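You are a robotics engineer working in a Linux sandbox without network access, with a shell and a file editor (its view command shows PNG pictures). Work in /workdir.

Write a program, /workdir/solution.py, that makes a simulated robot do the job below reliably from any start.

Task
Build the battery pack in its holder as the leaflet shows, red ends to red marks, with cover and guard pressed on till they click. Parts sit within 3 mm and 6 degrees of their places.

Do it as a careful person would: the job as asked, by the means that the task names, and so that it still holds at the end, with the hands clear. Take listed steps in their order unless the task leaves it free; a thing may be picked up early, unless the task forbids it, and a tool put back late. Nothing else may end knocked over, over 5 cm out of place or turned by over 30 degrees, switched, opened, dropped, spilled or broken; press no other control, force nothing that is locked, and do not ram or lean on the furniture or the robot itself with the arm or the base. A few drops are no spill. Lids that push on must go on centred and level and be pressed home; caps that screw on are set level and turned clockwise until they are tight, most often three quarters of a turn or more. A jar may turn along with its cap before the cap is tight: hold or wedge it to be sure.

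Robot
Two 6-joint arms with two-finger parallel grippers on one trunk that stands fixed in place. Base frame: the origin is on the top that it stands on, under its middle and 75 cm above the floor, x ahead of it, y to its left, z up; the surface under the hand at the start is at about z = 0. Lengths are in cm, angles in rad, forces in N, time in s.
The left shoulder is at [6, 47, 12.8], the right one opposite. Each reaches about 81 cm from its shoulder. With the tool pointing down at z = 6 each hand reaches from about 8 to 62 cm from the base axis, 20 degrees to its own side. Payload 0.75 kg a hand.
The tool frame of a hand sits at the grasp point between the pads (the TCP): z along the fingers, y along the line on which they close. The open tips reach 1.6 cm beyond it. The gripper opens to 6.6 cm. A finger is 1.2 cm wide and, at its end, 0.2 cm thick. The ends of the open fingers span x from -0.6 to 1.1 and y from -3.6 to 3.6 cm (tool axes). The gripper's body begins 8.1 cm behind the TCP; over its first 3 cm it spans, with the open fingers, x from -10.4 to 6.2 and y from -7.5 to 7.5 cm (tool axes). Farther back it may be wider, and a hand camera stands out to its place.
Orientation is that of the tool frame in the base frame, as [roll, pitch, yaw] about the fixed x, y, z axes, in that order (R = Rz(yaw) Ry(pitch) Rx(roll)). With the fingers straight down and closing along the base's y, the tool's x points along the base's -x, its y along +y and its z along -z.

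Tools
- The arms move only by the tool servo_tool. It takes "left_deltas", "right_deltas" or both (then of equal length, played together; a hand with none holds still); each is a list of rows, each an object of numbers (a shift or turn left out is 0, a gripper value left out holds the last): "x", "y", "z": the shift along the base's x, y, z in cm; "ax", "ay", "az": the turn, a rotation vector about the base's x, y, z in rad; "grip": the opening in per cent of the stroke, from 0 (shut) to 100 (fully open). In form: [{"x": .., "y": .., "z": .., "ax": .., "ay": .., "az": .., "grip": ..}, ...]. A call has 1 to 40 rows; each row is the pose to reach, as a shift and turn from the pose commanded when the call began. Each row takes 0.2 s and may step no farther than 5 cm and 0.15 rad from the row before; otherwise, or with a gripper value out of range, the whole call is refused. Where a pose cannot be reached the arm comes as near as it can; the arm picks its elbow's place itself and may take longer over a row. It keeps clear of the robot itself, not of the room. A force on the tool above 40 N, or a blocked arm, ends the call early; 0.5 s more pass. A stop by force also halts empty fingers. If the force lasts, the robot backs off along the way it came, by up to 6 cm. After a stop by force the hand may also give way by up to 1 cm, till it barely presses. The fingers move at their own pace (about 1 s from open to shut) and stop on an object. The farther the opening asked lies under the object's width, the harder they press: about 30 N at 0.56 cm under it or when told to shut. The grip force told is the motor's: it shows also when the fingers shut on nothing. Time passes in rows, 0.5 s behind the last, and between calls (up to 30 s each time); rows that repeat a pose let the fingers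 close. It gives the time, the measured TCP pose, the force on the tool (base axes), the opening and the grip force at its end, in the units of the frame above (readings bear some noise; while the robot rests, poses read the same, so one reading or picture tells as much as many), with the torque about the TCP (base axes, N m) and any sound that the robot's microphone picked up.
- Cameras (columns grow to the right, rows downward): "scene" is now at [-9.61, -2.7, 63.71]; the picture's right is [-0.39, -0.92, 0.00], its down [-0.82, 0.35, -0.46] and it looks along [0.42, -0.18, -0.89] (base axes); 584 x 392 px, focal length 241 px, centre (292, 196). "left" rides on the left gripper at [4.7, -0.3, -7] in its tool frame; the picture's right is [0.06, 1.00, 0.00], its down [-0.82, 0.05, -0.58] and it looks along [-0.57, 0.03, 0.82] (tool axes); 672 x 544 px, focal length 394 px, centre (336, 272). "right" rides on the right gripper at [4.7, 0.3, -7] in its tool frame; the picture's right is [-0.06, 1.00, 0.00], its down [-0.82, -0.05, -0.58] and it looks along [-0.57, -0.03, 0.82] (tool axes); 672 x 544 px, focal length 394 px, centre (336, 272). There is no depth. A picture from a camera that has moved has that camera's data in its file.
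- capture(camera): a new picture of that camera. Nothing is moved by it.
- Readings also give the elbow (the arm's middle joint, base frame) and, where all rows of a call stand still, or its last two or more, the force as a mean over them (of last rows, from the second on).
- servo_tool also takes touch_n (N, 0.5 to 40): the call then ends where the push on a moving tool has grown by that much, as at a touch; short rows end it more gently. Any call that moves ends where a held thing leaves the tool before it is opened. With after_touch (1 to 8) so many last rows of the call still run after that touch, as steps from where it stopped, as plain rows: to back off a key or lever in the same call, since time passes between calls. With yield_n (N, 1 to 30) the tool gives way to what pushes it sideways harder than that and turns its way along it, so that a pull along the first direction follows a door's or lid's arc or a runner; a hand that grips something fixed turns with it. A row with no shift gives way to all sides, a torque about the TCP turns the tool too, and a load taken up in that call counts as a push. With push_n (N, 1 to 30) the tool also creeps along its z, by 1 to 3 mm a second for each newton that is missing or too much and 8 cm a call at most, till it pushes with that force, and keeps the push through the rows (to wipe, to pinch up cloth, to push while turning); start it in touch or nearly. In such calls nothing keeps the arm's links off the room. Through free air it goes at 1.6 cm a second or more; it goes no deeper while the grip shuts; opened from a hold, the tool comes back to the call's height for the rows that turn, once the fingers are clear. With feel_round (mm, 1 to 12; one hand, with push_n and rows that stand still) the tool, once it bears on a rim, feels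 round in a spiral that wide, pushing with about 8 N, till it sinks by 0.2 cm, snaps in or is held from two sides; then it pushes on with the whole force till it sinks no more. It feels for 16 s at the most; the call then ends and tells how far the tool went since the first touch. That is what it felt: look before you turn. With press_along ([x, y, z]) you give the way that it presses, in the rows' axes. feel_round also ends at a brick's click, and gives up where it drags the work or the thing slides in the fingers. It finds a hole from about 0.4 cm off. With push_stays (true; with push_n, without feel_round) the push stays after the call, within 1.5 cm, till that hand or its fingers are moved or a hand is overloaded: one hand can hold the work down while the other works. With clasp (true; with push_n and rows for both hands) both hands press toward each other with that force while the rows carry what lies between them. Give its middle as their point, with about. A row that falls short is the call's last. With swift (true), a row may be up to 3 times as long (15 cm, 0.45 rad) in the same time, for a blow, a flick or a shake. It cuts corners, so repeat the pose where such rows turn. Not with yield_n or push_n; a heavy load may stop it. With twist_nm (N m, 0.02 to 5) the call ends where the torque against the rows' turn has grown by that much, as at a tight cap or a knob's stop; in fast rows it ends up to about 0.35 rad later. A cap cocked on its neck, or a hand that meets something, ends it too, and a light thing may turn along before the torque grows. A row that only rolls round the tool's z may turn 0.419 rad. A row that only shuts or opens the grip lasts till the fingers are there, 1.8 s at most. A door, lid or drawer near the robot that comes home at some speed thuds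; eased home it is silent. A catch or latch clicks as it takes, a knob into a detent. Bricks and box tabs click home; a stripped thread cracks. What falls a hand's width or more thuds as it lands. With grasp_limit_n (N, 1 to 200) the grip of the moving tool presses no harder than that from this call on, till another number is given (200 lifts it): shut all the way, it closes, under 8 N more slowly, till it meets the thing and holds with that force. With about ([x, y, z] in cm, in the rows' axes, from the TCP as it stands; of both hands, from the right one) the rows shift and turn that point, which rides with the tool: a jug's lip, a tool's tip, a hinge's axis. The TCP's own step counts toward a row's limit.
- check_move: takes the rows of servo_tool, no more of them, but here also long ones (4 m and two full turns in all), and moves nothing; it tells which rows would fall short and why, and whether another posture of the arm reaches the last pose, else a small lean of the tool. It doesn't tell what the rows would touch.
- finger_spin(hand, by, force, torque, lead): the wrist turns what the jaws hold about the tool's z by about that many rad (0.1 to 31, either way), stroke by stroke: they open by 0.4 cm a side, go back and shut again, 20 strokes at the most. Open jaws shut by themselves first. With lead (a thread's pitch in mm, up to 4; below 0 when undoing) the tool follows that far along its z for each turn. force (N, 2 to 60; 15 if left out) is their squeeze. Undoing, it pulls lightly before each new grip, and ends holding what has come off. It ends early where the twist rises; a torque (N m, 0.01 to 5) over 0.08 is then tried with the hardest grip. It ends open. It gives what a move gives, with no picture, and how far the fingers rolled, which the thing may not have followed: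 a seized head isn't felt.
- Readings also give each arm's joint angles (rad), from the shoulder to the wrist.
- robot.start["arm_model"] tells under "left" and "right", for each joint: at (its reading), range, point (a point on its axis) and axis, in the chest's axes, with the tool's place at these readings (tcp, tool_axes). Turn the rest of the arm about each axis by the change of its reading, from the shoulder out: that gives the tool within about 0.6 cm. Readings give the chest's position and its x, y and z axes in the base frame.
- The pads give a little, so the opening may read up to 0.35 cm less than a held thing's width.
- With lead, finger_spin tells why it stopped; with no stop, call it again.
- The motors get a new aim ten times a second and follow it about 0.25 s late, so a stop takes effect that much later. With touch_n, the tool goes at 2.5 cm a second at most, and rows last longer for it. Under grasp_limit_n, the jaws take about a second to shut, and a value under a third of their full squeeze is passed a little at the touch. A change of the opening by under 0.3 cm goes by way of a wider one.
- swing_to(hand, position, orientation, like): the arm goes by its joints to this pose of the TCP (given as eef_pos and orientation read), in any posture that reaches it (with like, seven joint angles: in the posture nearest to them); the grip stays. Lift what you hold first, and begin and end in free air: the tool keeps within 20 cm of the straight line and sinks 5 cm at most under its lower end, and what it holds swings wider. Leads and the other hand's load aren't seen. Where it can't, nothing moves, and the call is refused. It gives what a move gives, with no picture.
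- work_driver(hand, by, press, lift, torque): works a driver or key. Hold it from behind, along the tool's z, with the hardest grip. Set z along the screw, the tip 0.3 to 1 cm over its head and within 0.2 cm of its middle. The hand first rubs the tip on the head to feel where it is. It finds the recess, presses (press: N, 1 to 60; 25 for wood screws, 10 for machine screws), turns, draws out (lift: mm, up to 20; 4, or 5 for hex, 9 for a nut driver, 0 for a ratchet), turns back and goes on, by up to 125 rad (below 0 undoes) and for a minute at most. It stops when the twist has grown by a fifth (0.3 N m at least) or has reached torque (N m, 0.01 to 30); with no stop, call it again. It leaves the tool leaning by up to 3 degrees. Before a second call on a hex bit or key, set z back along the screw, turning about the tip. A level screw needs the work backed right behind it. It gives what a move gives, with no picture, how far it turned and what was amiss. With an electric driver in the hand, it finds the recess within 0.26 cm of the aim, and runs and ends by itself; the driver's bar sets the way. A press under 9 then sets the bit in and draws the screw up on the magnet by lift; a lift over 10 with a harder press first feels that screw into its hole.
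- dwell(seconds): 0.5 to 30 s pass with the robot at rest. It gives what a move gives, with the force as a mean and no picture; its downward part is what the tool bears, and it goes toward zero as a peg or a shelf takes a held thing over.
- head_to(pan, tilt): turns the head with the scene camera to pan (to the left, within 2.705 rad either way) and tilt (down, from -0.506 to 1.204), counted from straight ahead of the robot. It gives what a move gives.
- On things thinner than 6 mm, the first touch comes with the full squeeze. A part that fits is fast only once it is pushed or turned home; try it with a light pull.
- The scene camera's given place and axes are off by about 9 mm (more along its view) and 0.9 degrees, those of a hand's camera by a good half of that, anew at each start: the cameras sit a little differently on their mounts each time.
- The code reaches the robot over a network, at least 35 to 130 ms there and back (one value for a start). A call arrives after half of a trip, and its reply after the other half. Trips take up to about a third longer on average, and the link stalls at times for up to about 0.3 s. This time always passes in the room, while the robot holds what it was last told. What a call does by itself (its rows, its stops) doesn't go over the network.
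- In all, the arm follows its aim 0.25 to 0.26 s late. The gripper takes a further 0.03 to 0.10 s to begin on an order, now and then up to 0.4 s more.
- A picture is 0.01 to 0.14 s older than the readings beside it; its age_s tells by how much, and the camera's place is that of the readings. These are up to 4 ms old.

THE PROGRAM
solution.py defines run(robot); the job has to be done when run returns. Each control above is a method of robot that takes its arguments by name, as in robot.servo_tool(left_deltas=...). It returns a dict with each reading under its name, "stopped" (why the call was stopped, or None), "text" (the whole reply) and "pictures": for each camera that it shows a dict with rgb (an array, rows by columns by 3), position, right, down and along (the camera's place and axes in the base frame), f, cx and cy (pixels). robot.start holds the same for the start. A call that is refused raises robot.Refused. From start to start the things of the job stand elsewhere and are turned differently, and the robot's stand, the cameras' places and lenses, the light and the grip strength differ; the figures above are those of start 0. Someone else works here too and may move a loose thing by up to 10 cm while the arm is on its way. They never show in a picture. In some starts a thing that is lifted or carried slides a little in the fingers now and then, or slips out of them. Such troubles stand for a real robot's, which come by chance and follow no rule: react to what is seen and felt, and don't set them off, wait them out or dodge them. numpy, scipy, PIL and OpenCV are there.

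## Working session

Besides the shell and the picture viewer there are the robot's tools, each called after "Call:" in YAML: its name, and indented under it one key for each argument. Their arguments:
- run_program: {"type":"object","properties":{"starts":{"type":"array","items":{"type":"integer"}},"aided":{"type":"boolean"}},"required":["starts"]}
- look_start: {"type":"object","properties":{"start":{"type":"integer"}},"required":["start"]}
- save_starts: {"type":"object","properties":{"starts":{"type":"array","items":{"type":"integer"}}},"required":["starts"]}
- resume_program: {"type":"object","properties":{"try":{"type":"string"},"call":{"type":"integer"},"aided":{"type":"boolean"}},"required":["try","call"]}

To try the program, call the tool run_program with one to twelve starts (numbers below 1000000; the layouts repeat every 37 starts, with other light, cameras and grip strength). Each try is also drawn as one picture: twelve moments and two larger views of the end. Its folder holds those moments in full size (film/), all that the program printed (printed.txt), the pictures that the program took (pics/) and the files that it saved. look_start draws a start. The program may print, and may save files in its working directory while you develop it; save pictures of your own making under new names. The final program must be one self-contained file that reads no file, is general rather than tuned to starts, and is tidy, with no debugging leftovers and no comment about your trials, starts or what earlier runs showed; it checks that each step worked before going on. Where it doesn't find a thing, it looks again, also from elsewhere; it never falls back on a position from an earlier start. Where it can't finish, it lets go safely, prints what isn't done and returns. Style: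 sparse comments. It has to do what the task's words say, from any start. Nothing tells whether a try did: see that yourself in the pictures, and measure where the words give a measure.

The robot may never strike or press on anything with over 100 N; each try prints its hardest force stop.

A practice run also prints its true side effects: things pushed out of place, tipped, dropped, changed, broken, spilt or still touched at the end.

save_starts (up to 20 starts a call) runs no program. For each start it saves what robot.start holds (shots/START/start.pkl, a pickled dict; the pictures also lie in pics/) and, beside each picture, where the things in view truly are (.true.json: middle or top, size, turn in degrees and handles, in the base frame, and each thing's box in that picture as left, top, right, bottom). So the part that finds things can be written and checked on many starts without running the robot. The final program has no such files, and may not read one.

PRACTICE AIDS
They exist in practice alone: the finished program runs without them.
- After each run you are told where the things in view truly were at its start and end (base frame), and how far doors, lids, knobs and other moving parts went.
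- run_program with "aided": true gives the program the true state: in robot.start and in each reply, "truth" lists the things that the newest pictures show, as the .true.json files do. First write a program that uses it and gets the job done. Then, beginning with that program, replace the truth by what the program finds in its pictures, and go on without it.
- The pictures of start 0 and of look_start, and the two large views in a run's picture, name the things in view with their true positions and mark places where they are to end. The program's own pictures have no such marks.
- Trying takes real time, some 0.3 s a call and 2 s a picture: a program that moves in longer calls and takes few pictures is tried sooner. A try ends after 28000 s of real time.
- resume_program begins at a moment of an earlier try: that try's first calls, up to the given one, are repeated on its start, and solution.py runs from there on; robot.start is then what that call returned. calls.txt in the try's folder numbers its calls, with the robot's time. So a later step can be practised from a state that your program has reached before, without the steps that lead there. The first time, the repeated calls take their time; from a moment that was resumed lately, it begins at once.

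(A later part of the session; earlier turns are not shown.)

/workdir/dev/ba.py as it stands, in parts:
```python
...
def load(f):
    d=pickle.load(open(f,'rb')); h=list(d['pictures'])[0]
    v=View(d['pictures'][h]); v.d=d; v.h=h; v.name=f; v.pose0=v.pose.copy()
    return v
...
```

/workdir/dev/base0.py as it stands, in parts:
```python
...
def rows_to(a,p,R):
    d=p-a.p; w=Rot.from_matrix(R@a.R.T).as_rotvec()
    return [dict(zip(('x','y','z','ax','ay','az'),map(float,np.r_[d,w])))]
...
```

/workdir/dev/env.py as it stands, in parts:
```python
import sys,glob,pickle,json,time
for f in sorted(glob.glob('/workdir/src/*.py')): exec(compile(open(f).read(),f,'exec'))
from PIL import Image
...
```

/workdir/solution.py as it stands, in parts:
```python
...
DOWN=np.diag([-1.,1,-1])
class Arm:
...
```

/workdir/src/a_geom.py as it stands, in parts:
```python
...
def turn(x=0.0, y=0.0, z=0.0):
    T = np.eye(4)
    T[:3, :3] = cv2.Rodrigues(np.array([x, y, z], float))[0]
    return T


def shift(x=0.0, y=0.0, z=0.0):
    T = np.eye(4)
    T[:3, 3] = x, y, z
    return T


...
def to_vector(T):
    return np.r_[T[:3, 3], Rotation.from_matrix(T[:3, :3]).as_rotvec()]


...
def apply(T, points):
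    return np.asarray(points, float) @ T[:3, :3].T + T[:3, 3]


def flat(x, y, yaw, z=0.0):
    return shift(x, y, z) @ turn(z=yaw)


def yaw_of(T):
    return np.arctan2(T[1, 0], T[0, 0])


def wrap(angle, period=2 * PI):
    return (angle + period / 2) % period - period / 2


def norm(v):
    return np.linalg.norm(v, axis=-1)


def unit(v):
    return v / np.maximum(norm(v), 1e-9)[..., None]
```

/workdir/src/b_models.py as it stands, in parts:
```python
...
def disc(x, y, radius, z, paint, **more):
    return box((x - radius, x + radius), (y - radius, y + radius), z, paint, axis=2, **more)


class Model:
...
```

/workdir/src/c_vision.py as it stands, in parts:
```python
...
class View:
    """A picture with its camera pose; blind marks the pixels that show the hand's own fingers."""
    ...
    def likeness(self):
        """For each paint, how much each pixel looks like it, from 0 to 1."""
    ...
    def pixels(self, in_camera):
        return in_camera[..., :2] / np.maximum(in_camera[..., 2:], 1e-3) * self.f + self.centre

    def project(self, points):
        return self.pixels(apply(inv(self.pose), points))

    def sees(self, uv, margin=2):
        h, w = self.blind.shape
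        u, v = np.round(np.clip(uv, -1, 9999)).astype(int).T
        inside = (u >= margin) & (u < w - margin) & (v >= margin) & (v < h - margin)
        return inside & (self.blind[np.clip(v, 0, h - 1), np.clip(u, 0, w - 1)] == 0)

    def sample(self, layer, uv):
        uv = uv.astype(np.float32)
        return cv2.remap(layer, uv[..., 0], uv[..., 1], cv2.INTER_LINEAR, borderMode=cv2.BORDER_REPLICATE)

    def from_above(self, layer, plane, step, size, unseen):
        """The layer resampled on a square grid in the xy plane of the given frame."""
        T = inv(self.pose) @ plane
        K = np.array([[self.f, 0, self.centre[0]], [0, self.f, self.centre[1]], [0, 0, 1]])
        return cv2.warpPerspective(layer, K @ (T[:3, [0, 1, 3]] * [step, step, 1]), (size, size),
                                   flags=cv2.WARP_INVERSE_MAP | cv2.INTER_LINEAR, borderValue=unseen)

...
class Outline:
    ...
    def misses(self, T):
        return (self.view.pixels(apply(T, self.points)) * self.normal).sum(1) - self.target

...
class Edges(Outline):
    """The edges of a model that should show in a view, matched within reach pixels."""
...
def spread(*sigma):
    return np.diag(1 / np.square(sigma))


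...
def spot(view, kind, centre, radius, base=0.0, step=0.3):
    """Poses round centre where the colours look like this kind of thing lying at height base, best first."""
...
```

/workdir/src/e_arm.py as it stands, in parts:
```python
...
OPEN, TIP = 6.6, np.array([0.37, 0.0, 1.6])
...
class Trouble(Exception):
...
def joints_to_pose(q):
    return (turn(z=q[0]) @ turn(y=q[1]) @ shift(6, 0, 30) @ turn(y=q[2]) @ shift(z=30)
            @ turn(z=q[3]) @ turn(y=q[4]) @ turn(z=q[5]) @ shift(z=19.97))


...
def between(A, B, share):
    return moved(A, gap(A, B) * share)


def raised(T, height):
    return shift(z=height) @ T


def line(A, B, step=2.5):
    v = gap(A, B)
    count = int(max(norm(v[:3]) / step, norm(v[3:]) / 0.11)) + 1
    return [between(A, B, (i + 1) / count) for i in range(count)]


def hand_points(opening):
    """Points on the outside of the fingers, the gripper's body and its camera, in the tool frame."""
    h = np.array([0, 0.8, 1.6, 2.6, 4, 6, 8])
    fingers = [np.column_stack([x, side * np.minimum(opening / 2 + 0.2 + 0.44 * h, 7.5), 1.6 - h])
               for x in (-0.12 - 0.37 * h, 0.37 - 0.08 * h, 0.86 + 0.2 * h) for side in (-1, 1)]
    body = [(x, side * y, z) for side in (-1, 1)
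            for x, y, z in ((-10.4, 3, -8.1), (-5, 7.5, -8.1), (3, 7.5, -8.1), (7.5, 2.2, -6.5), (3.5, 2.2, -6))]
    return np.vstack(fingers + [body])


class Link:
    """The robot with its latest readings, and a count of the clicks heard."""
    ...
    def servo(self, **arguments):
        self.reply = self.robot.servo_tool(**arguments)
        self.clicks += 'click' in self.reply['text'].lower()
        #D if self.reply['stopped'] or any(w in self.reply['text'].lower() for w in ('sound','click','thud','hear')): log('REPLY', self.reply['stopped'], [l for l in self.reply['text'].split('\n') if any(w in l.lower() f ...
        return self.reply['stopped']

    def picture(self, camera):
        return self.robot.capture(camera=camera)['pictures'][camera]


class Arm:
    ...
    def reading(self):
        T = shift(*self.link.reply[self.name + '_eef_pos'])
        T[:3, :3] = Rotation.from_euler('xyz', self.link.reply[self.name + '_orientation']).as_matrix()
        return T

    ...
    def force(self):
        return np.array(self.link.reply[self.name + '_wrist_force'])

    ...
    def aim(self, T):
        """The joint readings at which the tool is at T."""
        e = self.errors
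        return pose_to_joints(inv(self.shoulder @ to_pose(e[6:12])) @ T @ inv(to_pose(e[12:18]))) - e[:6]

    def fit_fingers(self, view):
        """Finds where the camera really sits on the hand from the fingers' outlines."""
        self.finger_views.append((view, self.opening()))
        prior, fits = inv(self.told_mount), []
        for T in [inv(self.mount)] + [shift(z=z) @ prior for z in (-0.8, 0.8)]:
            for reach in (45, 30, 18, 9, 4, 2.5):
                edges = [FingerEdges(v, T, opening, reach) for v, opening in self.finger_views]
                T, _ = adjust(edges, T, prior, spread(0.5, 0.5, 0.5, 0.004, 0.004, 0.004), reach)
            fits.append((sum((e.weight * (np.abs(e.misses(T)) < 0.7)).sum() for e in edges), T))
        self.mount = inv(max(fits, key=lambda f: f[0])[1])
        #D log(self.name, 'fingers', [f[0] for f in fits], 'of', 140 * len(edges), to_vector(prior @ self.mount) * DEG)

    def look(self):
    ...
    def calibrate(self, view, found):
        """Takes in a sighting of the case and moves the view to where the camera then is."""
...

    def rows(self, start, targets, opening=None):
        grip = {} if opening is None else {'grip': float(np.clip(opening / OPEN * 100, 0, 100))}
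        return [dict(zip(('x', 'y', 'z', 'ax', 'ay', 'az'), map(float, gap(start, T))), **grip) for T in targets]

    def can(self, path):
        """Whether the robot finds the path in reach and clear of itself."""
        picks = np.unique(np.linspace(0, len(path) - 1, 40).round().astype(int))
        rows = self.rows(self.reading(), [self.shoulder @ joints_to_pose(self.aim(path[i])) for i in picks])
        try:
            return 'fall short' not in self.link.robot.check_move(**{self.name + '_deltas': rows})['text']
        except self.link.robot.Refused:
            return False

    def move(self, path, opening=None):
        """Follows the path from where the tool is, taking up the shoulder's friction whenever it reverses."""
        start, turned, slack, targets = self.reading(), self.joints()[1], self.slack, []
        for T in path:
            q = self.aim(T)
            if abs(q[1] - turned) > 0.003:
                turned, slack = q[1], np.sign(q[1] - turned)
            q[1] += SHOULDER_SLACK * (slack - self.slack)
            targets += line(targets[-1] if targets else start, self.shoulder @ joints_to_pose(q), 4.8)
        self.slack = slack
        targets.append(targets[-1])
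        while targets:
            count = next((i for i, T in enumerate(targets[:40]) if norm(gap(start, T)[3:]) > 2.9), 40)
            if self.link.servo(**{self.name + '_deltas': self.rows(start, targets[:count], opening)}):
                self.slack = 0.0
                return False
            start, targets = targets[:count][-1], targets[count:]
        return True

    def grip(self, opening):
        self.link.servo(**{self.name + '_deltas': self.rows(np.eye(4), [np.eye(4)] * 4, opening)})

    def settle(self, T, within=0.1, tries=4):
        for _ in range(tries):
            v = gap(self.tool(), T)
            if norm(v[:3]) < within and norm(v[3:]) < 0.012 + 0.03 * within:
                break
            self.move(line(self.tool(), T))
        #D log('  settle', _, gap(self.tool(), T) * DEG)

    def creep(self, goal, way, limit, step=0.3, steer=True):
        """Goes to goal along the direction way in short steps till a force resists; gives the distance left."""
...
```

```bash
cd /workdir; cat > src/f_job.py <<'EOF'


# ---------------------------------------------------------------- the job

Plan = namedtuple('Plan', 'cost arm pick hold width target final')
LYING = spread(1.0, 1.0, 0.5, 0.015, 0.015, 0.2)
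TABLE_MIDDLE, TABLE_RADIUS = (22.0, 0.0), 58.0
MAP = shift(-20, -80)


class Part:
    """A loose part: its pose on the table or, once held, in the tool frame."""

    def __init__(self, kind, pose):
        self.kind, self.pose, self.held, self.width = kind, pose, None, None


def box_distance(model, pose, points):
    beyond = np.abs(apply(inv(pose), points) - model.middle) - model.half
    return norm(np.maximum(beyond, 0)) + np.minimum(beyond.max(1), 0)


def differs(kind, A, B, distance, angle):
    return norm(A[:3, 3] - B[:3, 3]) > distance or abs(wrap(yaw_of(inv(A) @ B), kind.period)) > angle


class Job:
    def __init__(self, robot):
        self.link = Link(robot)
        self.arms = [Arm(self.link, name) for name in ('left', 'right')]
        self.case, self.pack, self.top = None, CASE.model, PIN_Z
        self.scene_error, self.leaflet_distance = np.eye(4), None
        self.loose, self.seated, self.red_sides = [], [], None

    # -------- getting about

    def clearance(self, points):
        """Distance on the table from the leaflets' feet, negative behind them."""
        x, y = np.clip(apply(inv(self.scene_error @ MAP), points)[:, :2], 0, 159).astype(int).T
        return self.leaflet_distance[y, x]

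    def crowding(self, T, opening, but=None):
        """How closely the hand at T comes to leaflets and other parts."""
        points = apply(T, hand_points(opening))
        cost = 0.0
        if self.leaflet_distance is not None:
            cost += 0.6 * max(0, 3.5 - (self.clearance(points) + 0.25 * points[:, 2]).min())
        things = [(p.kind.model, p.pose) for p in self.loose if p is not but and norm(p.pose[:3, 3] - T[:3, 3]) < 22]
        for model, pose in things:
            cost += 1.5 * max(0, 0.7 - box_distance(model, pose, points).min())
        if self.case is not None:
            for model, pose in ((CASE_BULK, self.case), (HOLDER_BULK, self.case)):
                cost += 1.5 * max(0, 0.7 - box_distance(model, pose, points).min())
        return cost

    def floor(self):
        return max(self.top, COVER_HEIGHT) + 1.2

    def route(self, arm, goal, then=()):
        routes = []
        for path in arm.routes(arm.tool(), goal, self.floor()):
            cost = max(min(arm.strain(T), 50) + self.crowding(T, 4.0) for T in path[::2] + path[-1:])
            if cost < 1 and not routes and arm.can(path + list(then)):
                return path
            routes.append((cost + 0.02 * len(path), path))
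        routes.sort(key=lambda r: r[0])
        return next((path for cost, path in routes[:4] if cost < 50 and arm.can(path + list(then))), None)

    def travel(self, arm, goal, opening=None):
        for other in self.arms:
            if other is not arm and goal is not arm.home:
                self.park(other)
        for _ in range(3):
            path = self.route(arm, goal)
            if path is None:
                return False
            if arm.move(path, opening):
                arm.settle(goal, 0.5, 2)
                return True
        return False

    def park(self, arm):
        if norm(arm.tool()[:3, 3] - arm.home[:3, 3]) > 4 and not self.travel(arm, arm.home):
            raise Trouble(f'the {arm.name} arm finds no way back')

    def view_from(self, arm, grasp, opening=OPEN):
        """Goes to where the camera shows what the hand would hold at grasp."""
        out = unit((grasp[:3, 3] - arm.shoulder[:3, 3]) * [1, 1, 0])
        options = [(abs(x - 2) * 0.15 + abs(z - 7) * 0.2 + abs(d) * 0.25, shift(*(out * d)) @ raised(grasp @ shift(x=x), z))
                   for x in (2, 0, -2) for z in (7, 5.5) for d in (0, -2, 2, 4)]
        options = sorted(((cost + arm.strain(T) + self.crowding(T, opening), T) for cost, T in options), key=lambda o: o[0])
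        return any(self.travel(arm, T, opening) for cost, T in options[:5] if cost < 50)

    # -------- finding things

    def overview(self, pan=0.0):
        for arm in self.arms:
            self.park(arm)
        self.link.robot.head_to(pan=pan, tilt=1.08)
        view = View(self.link.picture('scene'))
        view.pose = self.scene_error @ view.pose
        #D dev_view(None, view)
        return view

    def map_leaflets(self, view):
        strange = (norm(unit(view.relative) - unit(np.ones(3))) > 0.04).astype(np.float32)
        strange = view.from_above(strange, MAP, 1.0, 160, 1.0)
        strange[:, :48] = 0
        mask = cv2.dilate((cv2.blur(strange, (7, 25)) > 0.9).astype(np.uint8), np.ones((25, 7), np.uint8))
        self.leaflet_distance = cv2.distanceTransform(1 - mask, cv2.DIST_L2, 3) - cv2.distanceTransform(mask, cv2.DIST_L2, 3)

    def candidates(self, view, kind, centre=TABLE_MIDDLE, radius=TABLE_RADIUS, base=None):
        base = (CRADLE_Z if kind is CELL else 0.0) if base is None else base
        poses = spot(view, kind, centre, radius, base, 0.35 if radius > 20 else 0.2)
        return [p for p in poses if self.clearance(p[None, :3, 3])[0] > 1]

    def on_holder(self, pose):
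        return bool(np.all(np.abs(apply(inv(self.case), pose[:3, 3])[:2]) < HOLDER_BULK.half[:2] + 0.5))

    def list_parts(self, view, kind, count):
        poses = [p for p in self.candidates(view, kind) if not self.on_holder(p)][:count]
        self.loose = [p for p in self.loose if p.kind is not kind] + [Part(kind, p) for p in poses]

    def find_case(self):
        for pan in (0.0, 0.4, -0.4):
            view = self.overview(pan)
            self.map_leaflets(view)
            poses = self.candidates(view, CASE)
            if poses:
                self.case = poses[0]
                return view
        raise Trouble('the lower case is not to be seen')

    def survey(self, arm):
        """Looks at the case from several sides to learn the arm's errors."""
        arm.case_guess = self.case
        waist = yaw_of(self.case) * 0 + np.arctan2(*(self.case[:2, 3] - arm.shoulder[:2, 3])[::-1])
        for spin, back, aside, far in ((-0.3, 0.15, 0, 11), (-1.7, 0.45, 0.1, 9), (1.2, 0.15, 0.3, 9), (2.4, 0.25, -0.3, 9),
                                       (0.4, 0.3, 0, 14), (-1.0, 0.3, -0.2, 12), (1.7, 0.3, 0, 12)):
            if len(arm.sightings) >= 4:
                return
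            T = shift(*apply(arm.case(), [0, 0, 2.5])) @ turn(z=waist) @ turn(aside, -back) @ turn(z=spin) @ DOWN @ shift(z=-far)
            if not self.travel(arm, T, OPEN - 0.7 * (len(arm.sightings) % 3)):
                continue
            view = arm.look()
            starts = [arm.case()] if arm.sightings else []
            for _ in range(2):
                fits = [fit(view, self.pack, p, spread(2, 2, 2, 0.1, 0.1, 0.1), reaches=(30, 20, 12, 7, 4, 2.5)) for p in starts]
                #D for f in fits: dev_fit('survey', view, self.pack, f)
                good = [f for f in fits if f.quality > 0.55]
                if good:
                    arm.calibrate(view, max(good, key=lambda f: f.quality))
                    self.read_marks(view, arm.case())
                    break
                starts = [raised(p, z) for z in (0, -1.2, 1.2) for p in spot(view, CASE, self.case[:2, 3], 12, z, 0.25)[:1]]
        if len(arm.sightings) < 3:
            raise Trouble(f'the {arm.name} hand does not see the case')

    def read_marks(self, view, case):
        """Adds what this view shows of each slot's red mark to the votes for its side."""
        red = view.likeness()[RED]
        for side in (-1, 1):
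            for dy in (-0.35, 0.35):
                uv = view.project(apply(case, [(side * (MARK_X - 0.35), y + dy, 2.06) for y in SLOTS]))
                self.red_votes += side * view.sees(uv) * (view.sample(red, uv[None])[0] > 0.6)

    def begin(self):
        view = self.find_case()
        seen = self.case
        self.red_votes = np.zeros(5)
        for arm in self.arms[::-1]:
            self.survey(arm)
            self.case = arm.case()
        if not np.all(self.red_votes):
            raise Trouble('the red marks are not to be seen')
        self.solids = CASE.model.solids + [disc(side * MARK_X, y, 0.7, (2.0, 2.06), RED) for y, side in zip(SLOTS, np.sign(self.red_votes))]
        self.pack = Model(self.solids)
        self.scene_error = shift(*(self.case[:3, 3] - seen[:3, 3]))
        view.pose = self.scene_error @ view.pose
        for kind, count in ((CELL, 5), (CLAMP, 1), (BOARD, 1), (COVER, 1), (GUARD, 1)):
            self.list_parts(view, kind, count)
        #D log('votes', self.red_votes, 'parts', [(p.kind.name, p.pose[:2, 3].round(1)) for p in self.loose])

    def locate(self, arm, part, radius):
        """Measures a loose part with the hand's camera; with a radius it is sought that far round."""
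        view, kind, others = arm.look(), part.kind, [(self.pack, arm.case())]
        starts = [part.pose]
        if radius:
            poses = self.candidates(view, kind, part.pose[:2, 3], radius, part.pose[2, 3])
            poses = [p for p in poses if self.on_holder(part.pose) or not self.on_holder(p)]
            starts = sorted(poses, key=lambda p: norm(p[:3, 3] - part.pose[:3, 3]))[:3]
        for start in starts:
            fits = [fit(view, kind.model, start @ turn(z=yaw), LYING, others, (18, 10, 6, 3.5, 2.5) if radius else (10, 6, 3.5, 2.5))
                    for yaw in ((0, PI / 2) if kind is GUARD and radius else (0,))]
            best = max(fits, key=lambda f: f.quality)
            #D dev_fit('locate ' + kind.name, view, kind.model, best, others, part.pose)
            if best.quality > 0.55:
                if kind is CELL and radius:
                    step = shift(*(best.pose[:3, 3] - part.pose[:3, 3]))
                    for other in self.loose:
                        if other.kind is CELL and other is not part and norm(step[:3, 3]) < 2:
                            other.pose = step @ other.pose
                part.pose = best.pose
                return True
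        return False

    def watch(self, arm):
        """Measures the held part in the fingers and the case under it; gives the case's pose, or None without the part."""
        view, part, case = arm.look(), arm.load, arm.case()
        tool, kind = arm.tool(), part.kind
        axes = np.zeros((6, 6))
        axes[:3, :3] = axes[3:, 3:] = part.held[:3, :3]
        stiffness = axes.T @ spread(0.6, 0.06, 0.5, 0.012, 0.2, 0.012) @ axes
        best = None
        for slide in ((0, 0, 0), (0, 0.4, 0), (0.5, 0, 0), (-0.5, 0, 0), (0, 0, 0.15), (0, 0, -0.15), (0, 0.8, 0), (1, 0, 0), (-1, 0, 0)):
            start = tool @ shift(slide[0], 0, slide[1]) @ shift(*TIP) @ turn(y=slide[2]) @ shift(*-TIP) @ part.held
            found = fit(view, kind.model, start, stiffness, [(self.pack, case)], (14, 8, 4, 2.5), tool @ part.held)
            best = found if best is None or found.quality > best.quality else best
            if best.quality > 0.75:
                break
        #D dev_fit('held ' + kind.name, view, kind.model, best, [(self.pack, case)], tool @ part.held)
        if best.quality < 0.4:
            return None
        part.held = inv(tool) @ best.pose
        return self.see_case(arm, view, [(kind.model, best.pose)])

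    def see_case(self, arm, view, others=()):
        found = fit(view, self.pack, arm.case(), spread(0.2, 0.2, 0.2, 0.008, 0.008, 0.008), others, (10, 6, 3.5, 2.5))
        #D dev_fit('case', view, self.pack, found, others, arm.case())
        return arm.calibrate(view, found) if found.quality > 0.5 and found.count > 40 else arm.case()

    # -------- taking a part

    def grasps(self, kind):
        """Ways to hold a part: cost, tool pose in the part's frame, width, offset from the middle and lean."""
        for (side, width), flip, offset, lean in itertools.product(
                enumerate(kind.widths), (0, PI), kind.offsets, (0, 0.15, -0.15, 0.3, -0.3, 0.45, -0.45, 0.6, -0.6)):
            hold = (turn(z=flip + (1 - side) * PI / 2) @ shift(offset, 0, kind.tip + 0.45 * abs(np.sin(lean)))
                    @ turn(y=lean) @ DOWN @ shift(*-TIP))
            yield 1.5 * abs(lean) + 4 * lean ** 2 + 0.3 * abs(offset) + 0.05 * (offset > 0), hold, width, offset, lean

    def plans(self, arm, part, targets, final):
        kind = part.kind
        skews = ([(2.5 * abs(a), turn(y=a)) for a in (0, 0.2, -0.2, 0.35, -0.35, 0.5, -0.5)] if kind is CELL else
                 [(6 * abs(a), turn(z=a)) for a in (0, 0.2, -0.2, 0.4, -0.4)])
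        by_post = final and kind is CELL and abs(targets[0][1, 3]) > 1.5 * PITCH
        for cost, hold, width, offset, lean in self.grasps(kind):
            if by_post and (abs(offset) < 2 or offset * lean < 0):
                continue
            if final and (abs(lean) > 0.5 or kind is GUARD and offset):
                continue
            ends = [(max(arm.strain(T), arm.strain(raised(T, 4.5)) - 0.3), target)
                    for target in targets for T in [arm.case() @ target @ hold]]
            strain, target = min(ends, key=lambda e: e[0])
            if strain == np.inf:
                continue
            for extra, skew in skews:
                T = part.pose @ skew @ hold
                total = cost + extra + strain + arm.strain(T)
                if total < 20:
                    total += self.crowding(T, width + 1.2, part) + 0.04 * norm(gap(arm.tool(), T)[3:])
                    yield Plan(total, arm, skew @ hold, hold, width, target, final)

    def free_spot(self, arm, part):
        """Poses, in the case's frame, at which the arm can set the part down to grip it anew."""
        side = np.sign(arm.shoulder[1, 3])
        points = np.array([(x, side * y, 0) for x in range(14, 37, 2) for y in range(12, 42, 2)], float)
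        things = [(p.kind.model, p.pose) for p in self.loose if p is not part] + [(HOLDER_BULK, self.case)]
        room = np.min([box_distance(*thing, points) for thing in things]
                      + [self.clearance(points) - 4, norm(points[:, :2] - arm.shoulder[:2, 3]) - 15], axis=0)
        x, y, _ = points[room.argmax()]
        return [inv(arm.case()) @ flat(x, y, yaw, 0.9 * (part.kind is CELL)) for yaw in np.arange(4) * PI / 2]

    def choose(self, part, seats):
        plans = [plan for arm in self.arms for plan in self.plans(arm, part, seats, True)]
        if min([p.cost for p in plans], default=99) > 2.5:
            plans += [plan._replace(cost=plan.cost + 2.5) for arm in self.arms
                      for plan in self.plans(arm, part, self.free_spot(arm, part), False)]
        for plan in sorted(plans, key=lambda p: p.cost)[:60]:
            arm, T = plan.arm, part.pose @ plan.pick
            for other in self.arms:
                if other is not arm:
                    self.park(other)
            path = next(arm.routes(arm.tool(), T @ shift(z=-3), self.floor()))
            if arm.can(path + [T]) or plan.cost < 1.5 and self.route(arm, T @ shift(z=-3), [T]):
                #D log('plan', part.kind.name, arm.name, round(plan.cost, 2), 'pick', to_vector(plan.pick), 'width', plan.width, plan.final)
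                return plan
        return None

    def fetch(self, part, seats):
        """Picks the part up; gives the plan by which it is held, or None if it has to be sought again."""
        kind, measured = part.kind, False
        for _ in range(6):
            plan = self.choose(part, seats)
            if plan is None and measured:
                raise Trouble(f'the {kind.name} lies where no hand can grip it')
            if plan is None or not measured:
                arm = plan.arm if plan else min(self.arms, key=lambda a: norm(a.home[:2, 3] - part.pose[:2, 3]))
                grasp = part.pose @ plan.pick if plan else shift(*part.pose[:3, 3]) @ turn(z=arm.aim(part.pose)[0]) @ DOWN
                if not (self.view_from(arm, grasp) and self.locate(arm, part, 13)):
                    return None
                measured = arm
                continue
            arm, before = plan.arm, part.pose
            opening = plan.width + (1.0 if kind is CELL else 1.6 + 4 * norm(gap(plan.pick, plan.hold)[3:]))
            back = shift(z=-(kind.model.high[:, 2].max() - kind.tip + 1.0))
            if arm is not measured or not self.reach(arm, part.pose @ plan.pick @ back, opening + 1.0):
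                measured = False
                continue
            if not self.locate(arm, part, 0) or differs(kind, before, part.pose, 0.8, 0.1):
                measured = False
                continue
            if self.grasp(arm, part, plan, back, opening):
                return plan
            measured = False
        return None

    def reach(self, arm, goal, opening):
        """Goes the short way to a goal close by, or else round by a safe height."""
        v = gap(arm.tool(), goal)
        if norm(v[:2]) < 5 and norm(v[3:]) < 0.5:
            path = line(arm.tool(), between(arm.tool(), raised(goal, -v[2] * 0.3), 1.0)) + [goal]
            if arm.can(path) and arm.move(path, opening):
                arm.settle(goal, 0.25, 2)
                return True
        return self.travel(arm, goal, opening)

    def grasp(self, arm, part, plan, back, opening):
        goal = part.pose @ plan.pick
        arm.move([goal @ back], opening)
        arm.settle(goal @ back, 0.15, 2)
        left = arm.creep(goal, goal[:3, 2], 7, 0.6)
        if left < 0.35:
            arm.grip(0)
            arm.grip(0)
        #D log('grasp', part.kind.name, 'left', round(left, 2), 'width', arm.opening(), gap(arm.tool(), goal) * DEG)
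        if left >= 0.35 or not -0.45 < arm.opening() - plan.width < 0.2:
            arm.grip(opening)
            arm.move(line(arm.tool(), goal @ back))
            return False
        x, _, z, _, pitch, _ = to_vector(inv(arm.tool()) @ goal)
        part.held, part.width = shift(x, 0, z) @ turn(y=pitch) @ inv(plan.hold), plan.width
        arm.load = part
        self.loose.remove(part)
        arm.move(line(arm.tool(), raised(arm.tool(), 2.5), 0.9))
        return True

    # -------- putting it in

    def holding(self, arm):
        return arm.opening() > arm.load.width - 0.5

    def hover(self, arm, pose, height):
        """Brings the held part to pose, in the case's frame, from height above; gives the case's pose or None."""
        for lift in (height, 0):
            case = self.watch(arm) if self.holding(arm) else None
            if case is None:
                return None
            goal = case @ pose @ inv(arm.load.held)
            if lift:
                arm.settle(raised(goal, min(lift, max(0.0, (arm.tool() - goal)[2, 3]))), 0.3, 1)
                arm.creep(goal, -case[:3, 2], 8, 0.5)
            else:
                arm.settle(goal, 0.07)
        return case

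    def let_go(self, arm, spare):
        part = arm.load
        part.pose, arm.load = arm.tool() @ part.held, None
        arm.grip(part.width + spare)
        here = arm.tool()
        arm.move(line(here, raised(here, 2.8), 0.7))

    def lay_cell(self, arm, seat):
        """Dips one end into the slot, slides it against the wall, levels the cell and lets it drop the last bit."""
        hand = inv(arm.load.held)[1, 3]
        end = -np.sign(hand) if abs(hand) > 1.5 else np.sign((inv(arm.load.held) @ [-1, 0, 0, 0])[1])

        def pose(along, height, tilt):
            return seat @ shift(0, end * along, height) @ turn(x=-end * tilt)

        if not self.travel(arm, arm.case() @ pose(-0.25, 3.6, 0.1) @ inv(arm.load.held)):
            return False
        case = self.hover(arm, pose(-0.25, 1.55, 0.1), 2.0)
        if case is None:
            return False
        to_tool, down = inv(arm.load.held), -case[:3, 2]
        arm.creep(case @ pose(-0.25, 0.8, 0.1) @ to_tool, down, 6)
        for along in (0.0, 0.2):
            arm.move([case @ pose(along, 0.78, 0.1) @ to_tool])
            #D log('  slide', to_vector(inv(case @ seat) @ arm.tool() @ arm.load.held) * DEG, arm.force())
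        for height, tilt in ((0.66, 0.05), (0.52, 0.0)):
            arm.move([case @ pose(0.1, height, tilt) @ to_tool])
            #D log('  level', to_vector(inv(case @ seat) @ arm.tool() @ arm.load.held) * DEG, arm.force())
        #D dev_peek(self, arm, seat)
        self.let_go(arm, 0.35)
        return True

    def push_on(self, arm, seat, entry, force):
        """Lowers the held part over its guides, which begin entry above the seat, trying again where it catches."""
        kind = arm.load.kind
        if not self.travel(arm, arm.case() @ raised(seat, entry + 1.8) @ inv(arm.load.held)):
            return False
        for dx, dy in ((0, 0), (0, 0), (0.12, 0), (-0.12, 0), (0, 0.12), (0, -0.12)):
            case = self.hover(arm, shift(dx, dy, entry + 0.45) @ seat, 1.5)
            if case is None:
                return False
            to_tool, down = inv(arm.load.held), -case[:3, 2]
            arm.creep(case @ shift(dx, dy, entry - 0.1) @ seat @ to_tool, down, 6, 0.25)
            arm.creep(case @ raised(seat, -0.6) @ to_tool, down, force, 0.25, steer=False)
            height = (inv(case @ seat) @ arm.tool() @ arm.load.held)[2, 3]
            #D log('pushed', kind.name, to_vector(inv(case @ seat) @ arm.tool() @ arm.load.held) * DEG, arm.force(), 'clicks', self.link.clicks)
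            #D dev_peek(self, arm, seat)
            if height < 0.5 * entry:
                break
            arm.move(line(arm.tool(), case @ raised(seat, entry + 1.4) @ to_tool, 0.7))
        self.let_go(arm, 1.2)
        return True

    def set_down(self, arm, target):
        goal = arm.case() @ target @ inv(arm.load.held)
        if not self.travel(arm, raised(goal, 1.5)) or not self.holding(arm):
            return False
        arm.creep(raised(goal, -0.8), np.array([0, 0, -1.0]), 5)
        self.let_go(arm, 1.2)
        return True

    def inspect(self, arm, part, seat, grasp):
        """Whether the part sits in its seat; if not, its pose is updated where it can be seen."""
        self.view_from(arm, grasp)
        view, kind = arm.look(), part.kind
        case = self.see_case(arm, view, [(kind.model, arm.case() @ seat)])
        fits = [fit(view, kind.model, case @ seat @ shift(z=z) @ turn(x=tilt), spread(0.3, 0.3, 0.5, 0.1, 0.02, 0.05), [(self.pack, case)])
                for z, tilt in ((0, 0), (0.45, 0.13), (0.45, -0.13), (0.9, 0))]
        best = max(fits, key=lambda f: f.quality)
        #D dev_fit('inspect ' + kind.name, view, kind.model, best, [(self.pack, case)], case @ seat)
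        error = to_vector(inv(case @ seat) @ best.pose)
        if best.quality > 0.45:
            part.pose = best.pose
        return best.quality > 0.45 and norm(error[:2]) < 0.3 and abs(error[2]) < 0.25 and norm(error[3:]) < 0.06

    def add_to_pack(self, kind, seat):
        for low, high, paint, bevel, axis, edges in kind.model.solids:
            corners = apply(seat, [low, high])
            axis = axis if axis < 0 else int(np.abs(seat[:3, axis]).argmax())
            self.solids.append((corners.min(0), corners.max(0), paint, bevel, axis, edges and kind is COVER))
        self.pack = Model(self.solids)
        self.top = self.pack.high[:, 2].max()

    def fit_part(self, kind, seat, count=1):
        """Fetches a part of this kind, of which count are still loose, and puts it in its seat."""
        seats = [seat @ turn(z=yaw) for yaw in np.arange(0, 6, kind.period)]
        for attempt in range(8):
            parts = [p for p in self.loose if p.kind is kind]
            plan = None
            if parts:
                part = max(parts, key=lambda p: min(norm(p.pose[:2, 3] - arm.shoulder[:2, 3]) for arm in self.arms))
                plan = self.fetch(part, seats)
            if plan is None:
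                self.list_parts(self.overview((0.0, 0.4, -0.4)[attempt % 3]), kind, count)
                continue
            arm = plan.arm
            if not plan.final:
                done = self.set_down(arm, plan.target)
            elif kind is CELL:
                done = self.lay_cell(arm, plan.target)
            else:
                done = self.push_on(arm, plan.target, *GUIDES[kind.name])
            if not done:
                raise Trouble(f'lost the {kind.name}')
            if plan.final and self.inspect(arm, part, plan.target, arm.case() @ plan.target @ plan.hold):
                self.add_to_pack(kind, plan.target)
                #D dev_done(self, kind)
                return
            self.loose.append(part)
            #D if plan.final: self.loose.remove(part); self.add_to_pack(kind, plan.target); log('FAILED', kind.name); return
        raise Trouble(f'the {kind.name} could not be put in')

    def build(self):
        self.begin()
        for done, slot in enumerate((0, 4, 1, 3, 2)):
            self.fit_part(CELL, flat(0, SLOTS[slot], -np.sign(self.red_votes[slot]) * PI / 2, CELL_Z), 5 - done)
        for kind, height in ((CLAMP, POST_Z), (BOARD, 4.75), (COVER, FLANGE_Z), (GUARD, 6.1)):
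            self.fit_part(kind, shift(z=height))
        for arm in self.arms:
            self.park(arm)


GUIDES = {'clamp': (1.45, 8), 'board': (0.55, 8), 'cover': (1.3, 25), 'guard': (1.3, 25)}
COVER_HEIGHT = 5.6
CASE_BULK, HOLDER_BULK = Model([box(3.9, 7.1, (0, 2.3), BLACK)]), Model([box(5.54, 10.29, (0, 1.6), WOOD)])


def run(robot):
    job = Job(robot)
    #D dev_start(job)
    try:
        job.build()
    except Trouble as trouble:
        print('Not finished:', trouble)
EOF
cat > dev/hooks.py <<'EOF'


import pickle as _pk, time as _time
from PIL import Image as _Image
np.set_printoptions(linewidth=200, suppress=True, precision=2)
DEG = np.array([1, 1, 1, 57.3, 57.3, 57.3])
_S = {'n': 0, 'job': None, 'k': 0}


def log(*a):
    j = _S['job']
    print(f"{j.link.reply['time'] if j else 0:6.1f}", *a)


def dev_start(job):
    _S['job'] = job


def dev_view(arm, view):
    _S['n'] += 1
    view.n = _S['n']
    view.arm = arm
    _pk.dump(dict(rgb=np.clip(view.relative * view.table, 0, 255).astype('u1'), raw=_S.get('raw'), pose=view.pose, table=view.table, blind=np.packbits(view.blind),
                  name=arm and arm.name, mount=arm and arm.mount, case=arm and arm.case(), opening=arm and arm.opening(),
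                  held=arm and arm.load and arm.load.held, solids=_S['job'].pack.solids) if False else
             dict(raw=_S.get('raw'), pose=view.pose, table=view.table, name=arm and arm.name, mount=arm and arm.mount, case=arm and arm.case(), opening=arm and arm.opening(),
                  held=arm and arm.load and arm.load.held, solids=_S['job'].pack.solids), open(f"v{view.n:03d}.pk", 'wb'))


_picture = Link.picture


def _pic(self, camera):
    p = _picture(self, camera)
    _S['raw'] = dict(p)
    return p


Link.picture = _pic


def dev_fit(what, view, model, found, others=(), ref=None):
    _S['k'] += 1
    e = Edges(view, model, found.pose, others, 2.5)
    im = (255 * np.clip(view.relative * view.table / 255, 0, 1) ** 0.7).astype('u1')
    T = inv(view.pose) @ found.pose
    if len(e.points):
        for q, m, w in zip(view.pixels(apply(T, e.points)), e.misses(T), e.weight):
            cv2.circle(im, tuple(int(x) for x in np.round(q)), 1, (0, 255, 0) if w > 0 and abs(m) < 1.2 else (0, 60, 255), -1)
    name = f"f{view.n:03d}_{_S['k']:03d}_{what.replace(' ', '_')}.jpg"
    _Image.fromarray(im[::-1, ::-1]).save(name, quality=88)
    log(f'{what} q={found.quality:.2f} n={found.count}', name[:8], 'at', found.pose[:3, 3], 'd', None if ref is None else to_vector(inv(ref) @ found.pose) * DEG)


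def dev_peek(job, arm, seat):
    view = arm.look()
    part = arm.load
    case = fit(view, job.pack, arm.case(), spread(0.2, 0.2, 0.2, 0.008, 0.008, 0.008), [(part.kind.model, arm.tool() @ part.held)], (10, 6, 3.5, 2.5)).pose
    f = fit(view, part.kind.model, arm.tool() @ part.held, spread(.3, .3, .3, .1, .02, .05), [(job.pack, case)])
    dev_fit('peek ' + part.kind.name, view, part.kind.model, f, [(job.pack, case)], case @ seat)


def dev_done(job, kind):
    log('DONE', kind.name)
EOF
cat > dev/build.py <<'EOF'
import sys,glob,re
dev='final' not in sys.argv
s=''.join(open(f).read() for f in sorted(glob.glob('/workdir/src/*.py')))
if dev:
    s=re.sub(r'(?m)^(\s*)#D ',r'\1',s)+open('/workdir/dev/hooks.py').read()
    for f in sys.argv[1:]: s+='\n'+open(f).read()
else:
    s=re.sub(r'(?m)^\s*#D .*\n','',s)
compile(s,'solution.py','exec')
open('/workdir/solution.py','w').write(s)
print(len(s.split('\n')),'lines')
EOF
python3 dev/build.py
```

```text
1290 lines
```

Call:
run_program:
  starts: [1]

```text
start 1: the program ran to its end; ended at 44 s after 29 calls; force stops 0; side effects: none; picture: runs/010_start1/film.png
truly, at the start (base frame, cm): battery cell middle [22.8, 33.8, 1.7], turned -82.0 degrees; battery cell middle [23.5, 29.2, 1.7], turned -82.0 degrees; battery cell middle [24.1, 24.6, 1.7], turned -82.0 degrees; battery cell middle [24.8, 20.1, 1.7], turned -82.0 degrees; battery cell middle [25.4, 15.5, 1.7], turned -82.0 degrees; cell clamp middle [34.2, 35.4, 0.5], turned -116.0 degrees; circuit board middle [41.3, -3.5, 1.0], turned 63.0 degrees; pack cover middle [23.9, -29.2, 2.8], turned 47.0 degrees; terminal guard middle [26.3, -42.3, 0.8], turned 27.0 degrees; lower pack case middle [27.0, -4.0, 3.3], turned -90.0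 degrees; cell cradle middle [24.1, 24.7, 0.6], turned -82.0 degrees; battery pack leaflet middle [52.8, 29.0, 13.3], turned -93.0 degrees; stereo camera leaflet middle [59.1, -28.0, 13.3], turned 90.0 degrees
truly, at the end (base frame, cm): battery cell middle [22.8, 33.8, 1.7], turned -82.0 degrees; battery cell middle [23.5, 29.2, 1.7], turned -82.0 degrees; battery cell middle [24.1, 24.6, 1.7], turned -82.0 degrees; battery cell middle [24.8, 20.1, 1.7], turned -82.0 degrees; battery cell middle [25.4, 15.5, 1.7], turned -82.0 degrees; cell clamp middle [34.2, 35.4, 0.5], turned -116.0 degrees; circuit board middle [41.3, -3.5, 1.0], turned 63.0 degrees; pack cover middle [23.9, -29.2, 2.8], turned 47.0 degrees; terminal guard middle [26.3, -42.3, 0.8], turned 27.0 degrees; lower pack case middle [27.0, -4.0, 3.3], turned -90.0 degrees; cell cradle middle [24.1, 24.7, 0.6], turned -82.0 degrees; battery pack leaflet middle [52.8, 29.0, 13.3], turned -93.0 degrees; stereo camera leaflet middle [59.1, -28.0, 13.3], turned 90.0 degrees
   0.0 left fingers [np.float64(108.0), np.float64(108.0), np.float64(108.0)] of 140 [-0.22  0.11  0.27 -0.01  0.38  0.36]
   0.0 right fingers [np.float64(119.0), np.float64(118.0), np.float64(118.0)] of 140 [-0.2  -0.05  0.09  0.03 -0.06  0.46]
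   5.2   settle 1 [ 0.04 -0.03  0.12  0.21  0.23 -0.09]
  10.6   settle 1 [-0.1   0.14  0.11 -0.09 -0.29 -0.43]
  18.4   settle 1 [ 0.02 -0.02  0.4   0.47 -0.27  0.05]
  18.4 right fingers [np.float64(225.0), np.float64(225.0), np.float64(225.0)] of 280 [-0.2  -0.06  0.09  0.01 -0.07  0.46]
  18.4 survey q=0.81 n=593 f002_001 at [28.02 -4.6  -0.43] d None
  18.4 survey q=0.81 n=592 f002_002 at [28.02 -4.6  -0.43] d None
  18.4 survey q=0.81 n=593 f002_003 at [28.02 -4.6  -0.43] d None
  18.4   calib right chi 1.6 local [ 0.    0.   -0.   -0.01 -0.03 -0.  ] dq [-0.05 -0.26 -0.2   4.05 -0.25  0.31] case [26.19 -3.35]
  26.4   settle 1 [ 0.04 -0.04 -0.21  0.2  -0.11  0.5 ]
  26.4 right fingers [np.float64(330.0), np.float64(331.0), np.float64(331.0)] of 420 [-0.2  -0.06  0.09 -0.   -0.09  0.45]
  26.4 survey q=0.75 n=411 f003_004 at [26.3  -3.44  0.01] d None
  26.4   calib right chi 1.8 local [ 0.01 -0.01  0.   -0.03  0.03 -0.02] dq [-0.04 -0.29 -0.26  3.71 -0.22  0.67] case [26.31 -3.43]
  36.0   settle 1 [-0.24 -0.13  0.13  0.04  0.26 -0.08]
  36.0 right fingers [np.float64(439.0), np.float64(439.0), np.float64(439.0)] of 560 [-0.2  -0.06  0.09  0.   -0.1   0.45]
  36.0 survey q=0.87 n=403 f004_005 at [26.55 -3.39  0.01] d None
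  36.0   calib right chi 2.6 local [ 0.04 -0.01  0.01 -0.04 -0.05 -0.04] dq [-0.03 -0.18 -0.51  3.44  0.17  0.71] case [26.4  -3.42]
  42.4   settle 1 [ 0.09  0.08 -0.08  0.3  -0.24 -0.54]
  42.4 right fingers [np.float64(568.0), np.float64(568.0), np.float64(567.0)] of 700 [-0.2  -0.06  0.09  0.   -0.1   0.45]
  42.4 survey q=0.87 n=671 f005_006 at [26.48 -3.41  0.03] d None
  42.4   calib right chi 2.7 local [ 0.01  0.01  0.    0.01 -0.07  0.03] dq [-0.04 -0.14 -0.76  3.52  0.24  0.65] case [26.44 -3.33]
Not finished: the right arm finds no way back
```

```bash
cd /workdir; python3 - <<'EOF'
s=open('src/e_arm.py').read()
a=s.index("    def rows(self"); b=s.index("    def move(self")
s=s[:a]+'''    def rows(self, start, targets, opening=None):
        """Rows for at most 40 of the targets, as far as they stay well under a full turn from start."""
        grip = {} if opening is None else {'grip': float(np.clip(opening / OPEN * 100, 0, 100))}
        rows, last = [], np.zeros(3)
        for T in targets[:40]:
            v = gap(start, T)
            last = min((v[3:], v[3:] - 2 * PI * unit(v[3:])), key=lambda w: norm(w - last))
            if norm(last) > (5.2 if opening == 'check' else 2.9):
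                break
            rows.append(dict(zip(('x', 'y', 'z', 'ax', 'ay', 'az'), map(float, np.r_[v[:3], last])), **grip))
        return rows

    def can(self, path):
        """Whether the robot finds the path in reach and clear of itself."""
        picks = np.unique(np.linspace(0, len(path) - 1, 40).round().astype(int))
        rows = rows_to(self.reading(), [self.shoulder @ joints_to_pose(self.aim(path[i])) for i in picks], 5.2)
        try:
            text = self.link.robot.check_move(**{self.name + '_deltas': rows})['text']
        except self.link.robot.Refused as refusal:
            #D log('CHECK refused', refusal)
            return False
        #D if 'fall short' in text: log('CHECK', len(rows), text[:60], '...', text[text.find('('):][:150])
        return 'fall short' not in text

'''+s[b:]
a=s.index("    def rows(self"); b=s.index("    def can(self")
s=s[:a]+s[b:]
s=s.replace('''def hand_points(''','''def rows_to(start, targets, most_turn, opening=None):
    """Rows for up to 40 of the targets, as far as they stay within most_turn of start."""
    grip = {} if opening is None else {'grip': float(np.clip(opening / OPEN * 100, 0, 100))}
    rows, last = [], np.zeros(3)
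    for T in targets[:40]:
        v = gap(start, T)
        last = min((v[3:], v[3:] - 2 * PI * unit(v[3:])), key=lambda w: norm(w - last))
        if norm(last) > most_turn:
            break
        rows.append(dict(zip(('x', 'y', 'z', 'ax', 'ay', 'az'), map(float, np.r_[v[:3], last])), **grip))
    return rows


def hand_points(''')
s=s.replace('''            count = next((i for i, T in enumerate(targets[:40]) if norm(gap(start, T)[3:]) > 2.9), 40)
            if self.link.servo(**{self.name + '_deltas': self.rows(start, targets[:count], opening)}):
                self.slack = 0.0
                return False
            start, targets = targets[:count][-1], targets[count:]
''','''            rows = rows_to(start, targets, 2.9, opening)
            if self.link.servo(**{self.name + '_deltas': rows}):
                self.slack = 0.0
                return False
            start, targets = targets[len(rows) - 1], targets[len(rows):]
''')
s=s.replace("self.rows(np.eye(4), [np.eye(4)] * 4, opening)","rows_to(DOWN, [DOWN] * 4, 1, opening)")
open('src/e_arm.py','w').write(s)
EOF
python3 dev/build.py
```

```text
1302 lines
```

Call:
run_program:
  starts: [1]

```text
start 1: the program ran to its end; ended at 110 s after 64 calls; force stops 0; side effects: cells cell4 is still touched; picture: runs/011_start1/film.png
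truly, at the start (base frame, cm): battery cell middle [22.8, 33.8, 1.7], turned -82.0 degrees; battery cell middle [23.5, 29.2, 1.7], turned -82.0 degrees; battery cell middle [24.1, 24.6, 1.7], turned -82.0 degrees; battery cell middle [24.8, 20.1, 1.7], turned -82.0 degrees; battery cell middle [25.4, 15.5, 1.7], turned -82.0 degrees; cell clamp middle [34.2, 35.4, 0.5], turned -116.0 degrees; circuit board middle [41.3, -3.5, 1.0], turned 63.0 degrees; pack cover middle [23.9, -29.2, 2.8], turned 47.0 degrees; terminal guard middle [26.3, -42.3, 0.8], turned 27.0 degrees; lower pack case middle [27.0, -4.0, 3.3], turned -90.0 degrees; cell cradle middle [24.1, 24.7, 0.6], turned -82.0 degrees; battery pack leaflet middle [52.8, 29.0, 13.3], turned -93.0 degrees; stereo camera leaflet middle [59.1, -28.0, 13.3], turned 90.0 degrees
truly, at the end (base frame, cm): battery cell middle [22.8, 33.8, 1.7], turned -82.0 degrees; battery cell middle [23.4, 29.2, 1.7], turned -82.0 degrees; battery cell middle [24.1, 24.7, 1.7], turned -82.0 degrees; battery cell middle [24.7, 20.1, 1.7], turned -82.0 degrees; battery cell middle [25.3, 15.9, 3.5], turned -81.0 degrees; circuit board middle [41.3, -3.5, 1.0], turned 63.0 degrees; pack cover middle [23.9, -29.2, 2.8], turned 47.0 degrees; terminal guard middle [26.3, -42.3, 0.8], turned 27.0 degrees; cell cradle middle [24.1, 24.8, 0.6], turned -82.0 degrees; lower pack case middle [27.0, -4.0, 3.3], turned -90.0 degrees; battery pack leaflet middle [52.8, 29.0, 13.3], turned -93.0 degrees; stereo camera leaflet middle [59.1, -28.0, 13.3], turned 90.0 degrees
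 settle 1 [-0.06  0.06 -0.11 -0.03  0.21  0.66]
  65.4 left fingers [np.float64(327.0), np.float64(326.0), np.float64(327.0)] of 420 [-0.25  0.12  0.27  0.01  0.54  0.37]
  65.4 survey q=0.86 n=599 f007_010 at [26.87 -4.18 -0.04] d None
  65.4   calib left chi 1.0 local [ 0.01 -0.   -0.01 -0.02  0.   -0.02] dq [ 0.02  0.01 -0.09 -1.6  -0.67 -0.16] case [26.87 -4.24]
  75.0   settle 1 [ 0.08  0.2   0.4  -0.2  -0.2  -0.27]
  75.0 left fingers [np.float64(438.0), np.float64(438.0), np.float64(438.0)] of 560 [-0.25  0.12  0.27  0.01  0.56  0.37]
  75.0 survey q=0.84 n=544 f008_011 at [26.8  -4.3  -0.04] d None
  75.0   calib left chi 1.4 local [-0.01 -0.01 -0.01  0.05 -0.01  0.01] dq [ 0.02  0.   -0.21 -1.57 -0.47 -0.3 ] case [26.87 -4.27]
  81.3   settle 1 [ 0.08 -0.06  0.11 -0.43 -0.21 -0.33]
  81.3 left fingers [np.float64(564.0), np.float64(564.0), np.float64(563.0)] of 700 [-0.25  0.12  0.27  0.    0.57  0.37]
  81.3 survey q=0.80 n=553 f009_012 at [26.88 -4.29 -0.  ] d None
  81.3   calib left chi 1.6 local [ 0.01 -0.01 -0.01  0.12  0.04  0.03] dq [ 0.02  0.01 -0.27 -1.55 -0.43 -0.11] case [26.88 -4.29]
  81.3 votes [ 14. -14.  16. -14.  15.] parts [('cell', array([24.9, 19.9])), ('cell', array([24.5, 24.9])), ('cell', array([23.1, 34.1])), ('cell', array([23.7, 29.3])), ('cell', array([25.7, 15.6])), ('clamp', array([34.7, 36.2])), ('board', array([41.4, -4. ])), ('cover', array([ 23.6, -29.9])), ('guard', array([ 26. , -42.4]))]
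  81.3 plan cell left 1.59 pick [-0.   -2.8   1.19 -2.14 -2.14 -0.16] width 1.8 True
  94.6   settle 1 [ 0.05 -0.03 -0.05 -0.45  0.34  0.51]
  94.6 locate cell q=0.97 n=111 f010_013 at [25.42 15.21  1.54] d [ 0.32 -0.33 -0.16  0.43 -0.    0.39]
  94.6 plan cell left 1.51 pick [-0.   -2.8   1.19 -2.14 -2.14 -0.16] width 1.8 True
  98.9   settle 1 [ 0.08 -0.1   0.11 -0.3  -0.18  0.18]
  98.9 locate cell q=0.94 n=63 f011_014 at [25.48 15.22  1.71] d [-0.    0.06  0.17  0.06 -0.01 -0.05]
 100.1   settle 0 [ 0.05  0.05  0.06 -0.3  -0.24  0.14]
 101.2   creep [ 0.23  0.44 -2.13  0.94  0.21 -0.12] F [ 1.2 -1.2  2.6] w 2.79
 102.3   creep [ 0.22  0.06 -1.46 -0.12  0.09 -0.03] F [0.1 0.3 2.2] w 2.79
 103.4   creep [ 0.13 -0.04 -0.91  0.17  0.04 -0.01] F [ 0.  -1.3  3.7] w 2.79
 104.4   creep [ 0.1  -0.03 -0.35 -0.1  -0.04  0.04] F [-0.2  0.1  2. ] w 2.79
 105.5   creep [ 0.04  0.06  0.03 -0.09 -0.15  0.08] F [-0.5 -0.8  3. ] w 2.79
 108.5 grasp cell left -0.02 width 1.69 [-0.1  -0.04  0.12 -0.31  0.23  0.16]
Not finished: lost the cell
```

```bash
cd /workdir; python3 - <<'EOF'
s=open('src/f_job.py').read()
s=s.replace('''        hand = inv(arm.load.held)[1, 3]
        end = -np.sign(hand) if abs(hand) > 1.5 else np.sign((inv(arm.load.held) @ [-1, 0, 0, 0])[1])
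''','''        end = np.sign((inv(arm.case() @ seat) @ arm.shoulder)[1, 3])
''')
s=s.replace('''            arm.grip(0)
            arm.grip(0)
''','''            arm.grip(0)
''')
s=s.replace("waist = yaw_of(self.case) * 0 + np.arctan2","waist = np.arctan2")
open('src/f_job.py','w').write(s)
s=open('src/e_arm.py').read()
s=s.replace("[f[0] for f in fits]","[int(f[0]) for f in fits]").replace("#D log('  settle', _,","#D if within < 0.2: log('  settle', _,")
open('src/e_arm.py','w').write(s)
EOF
python3 dev/build.py
```

```text
1300 lines
```

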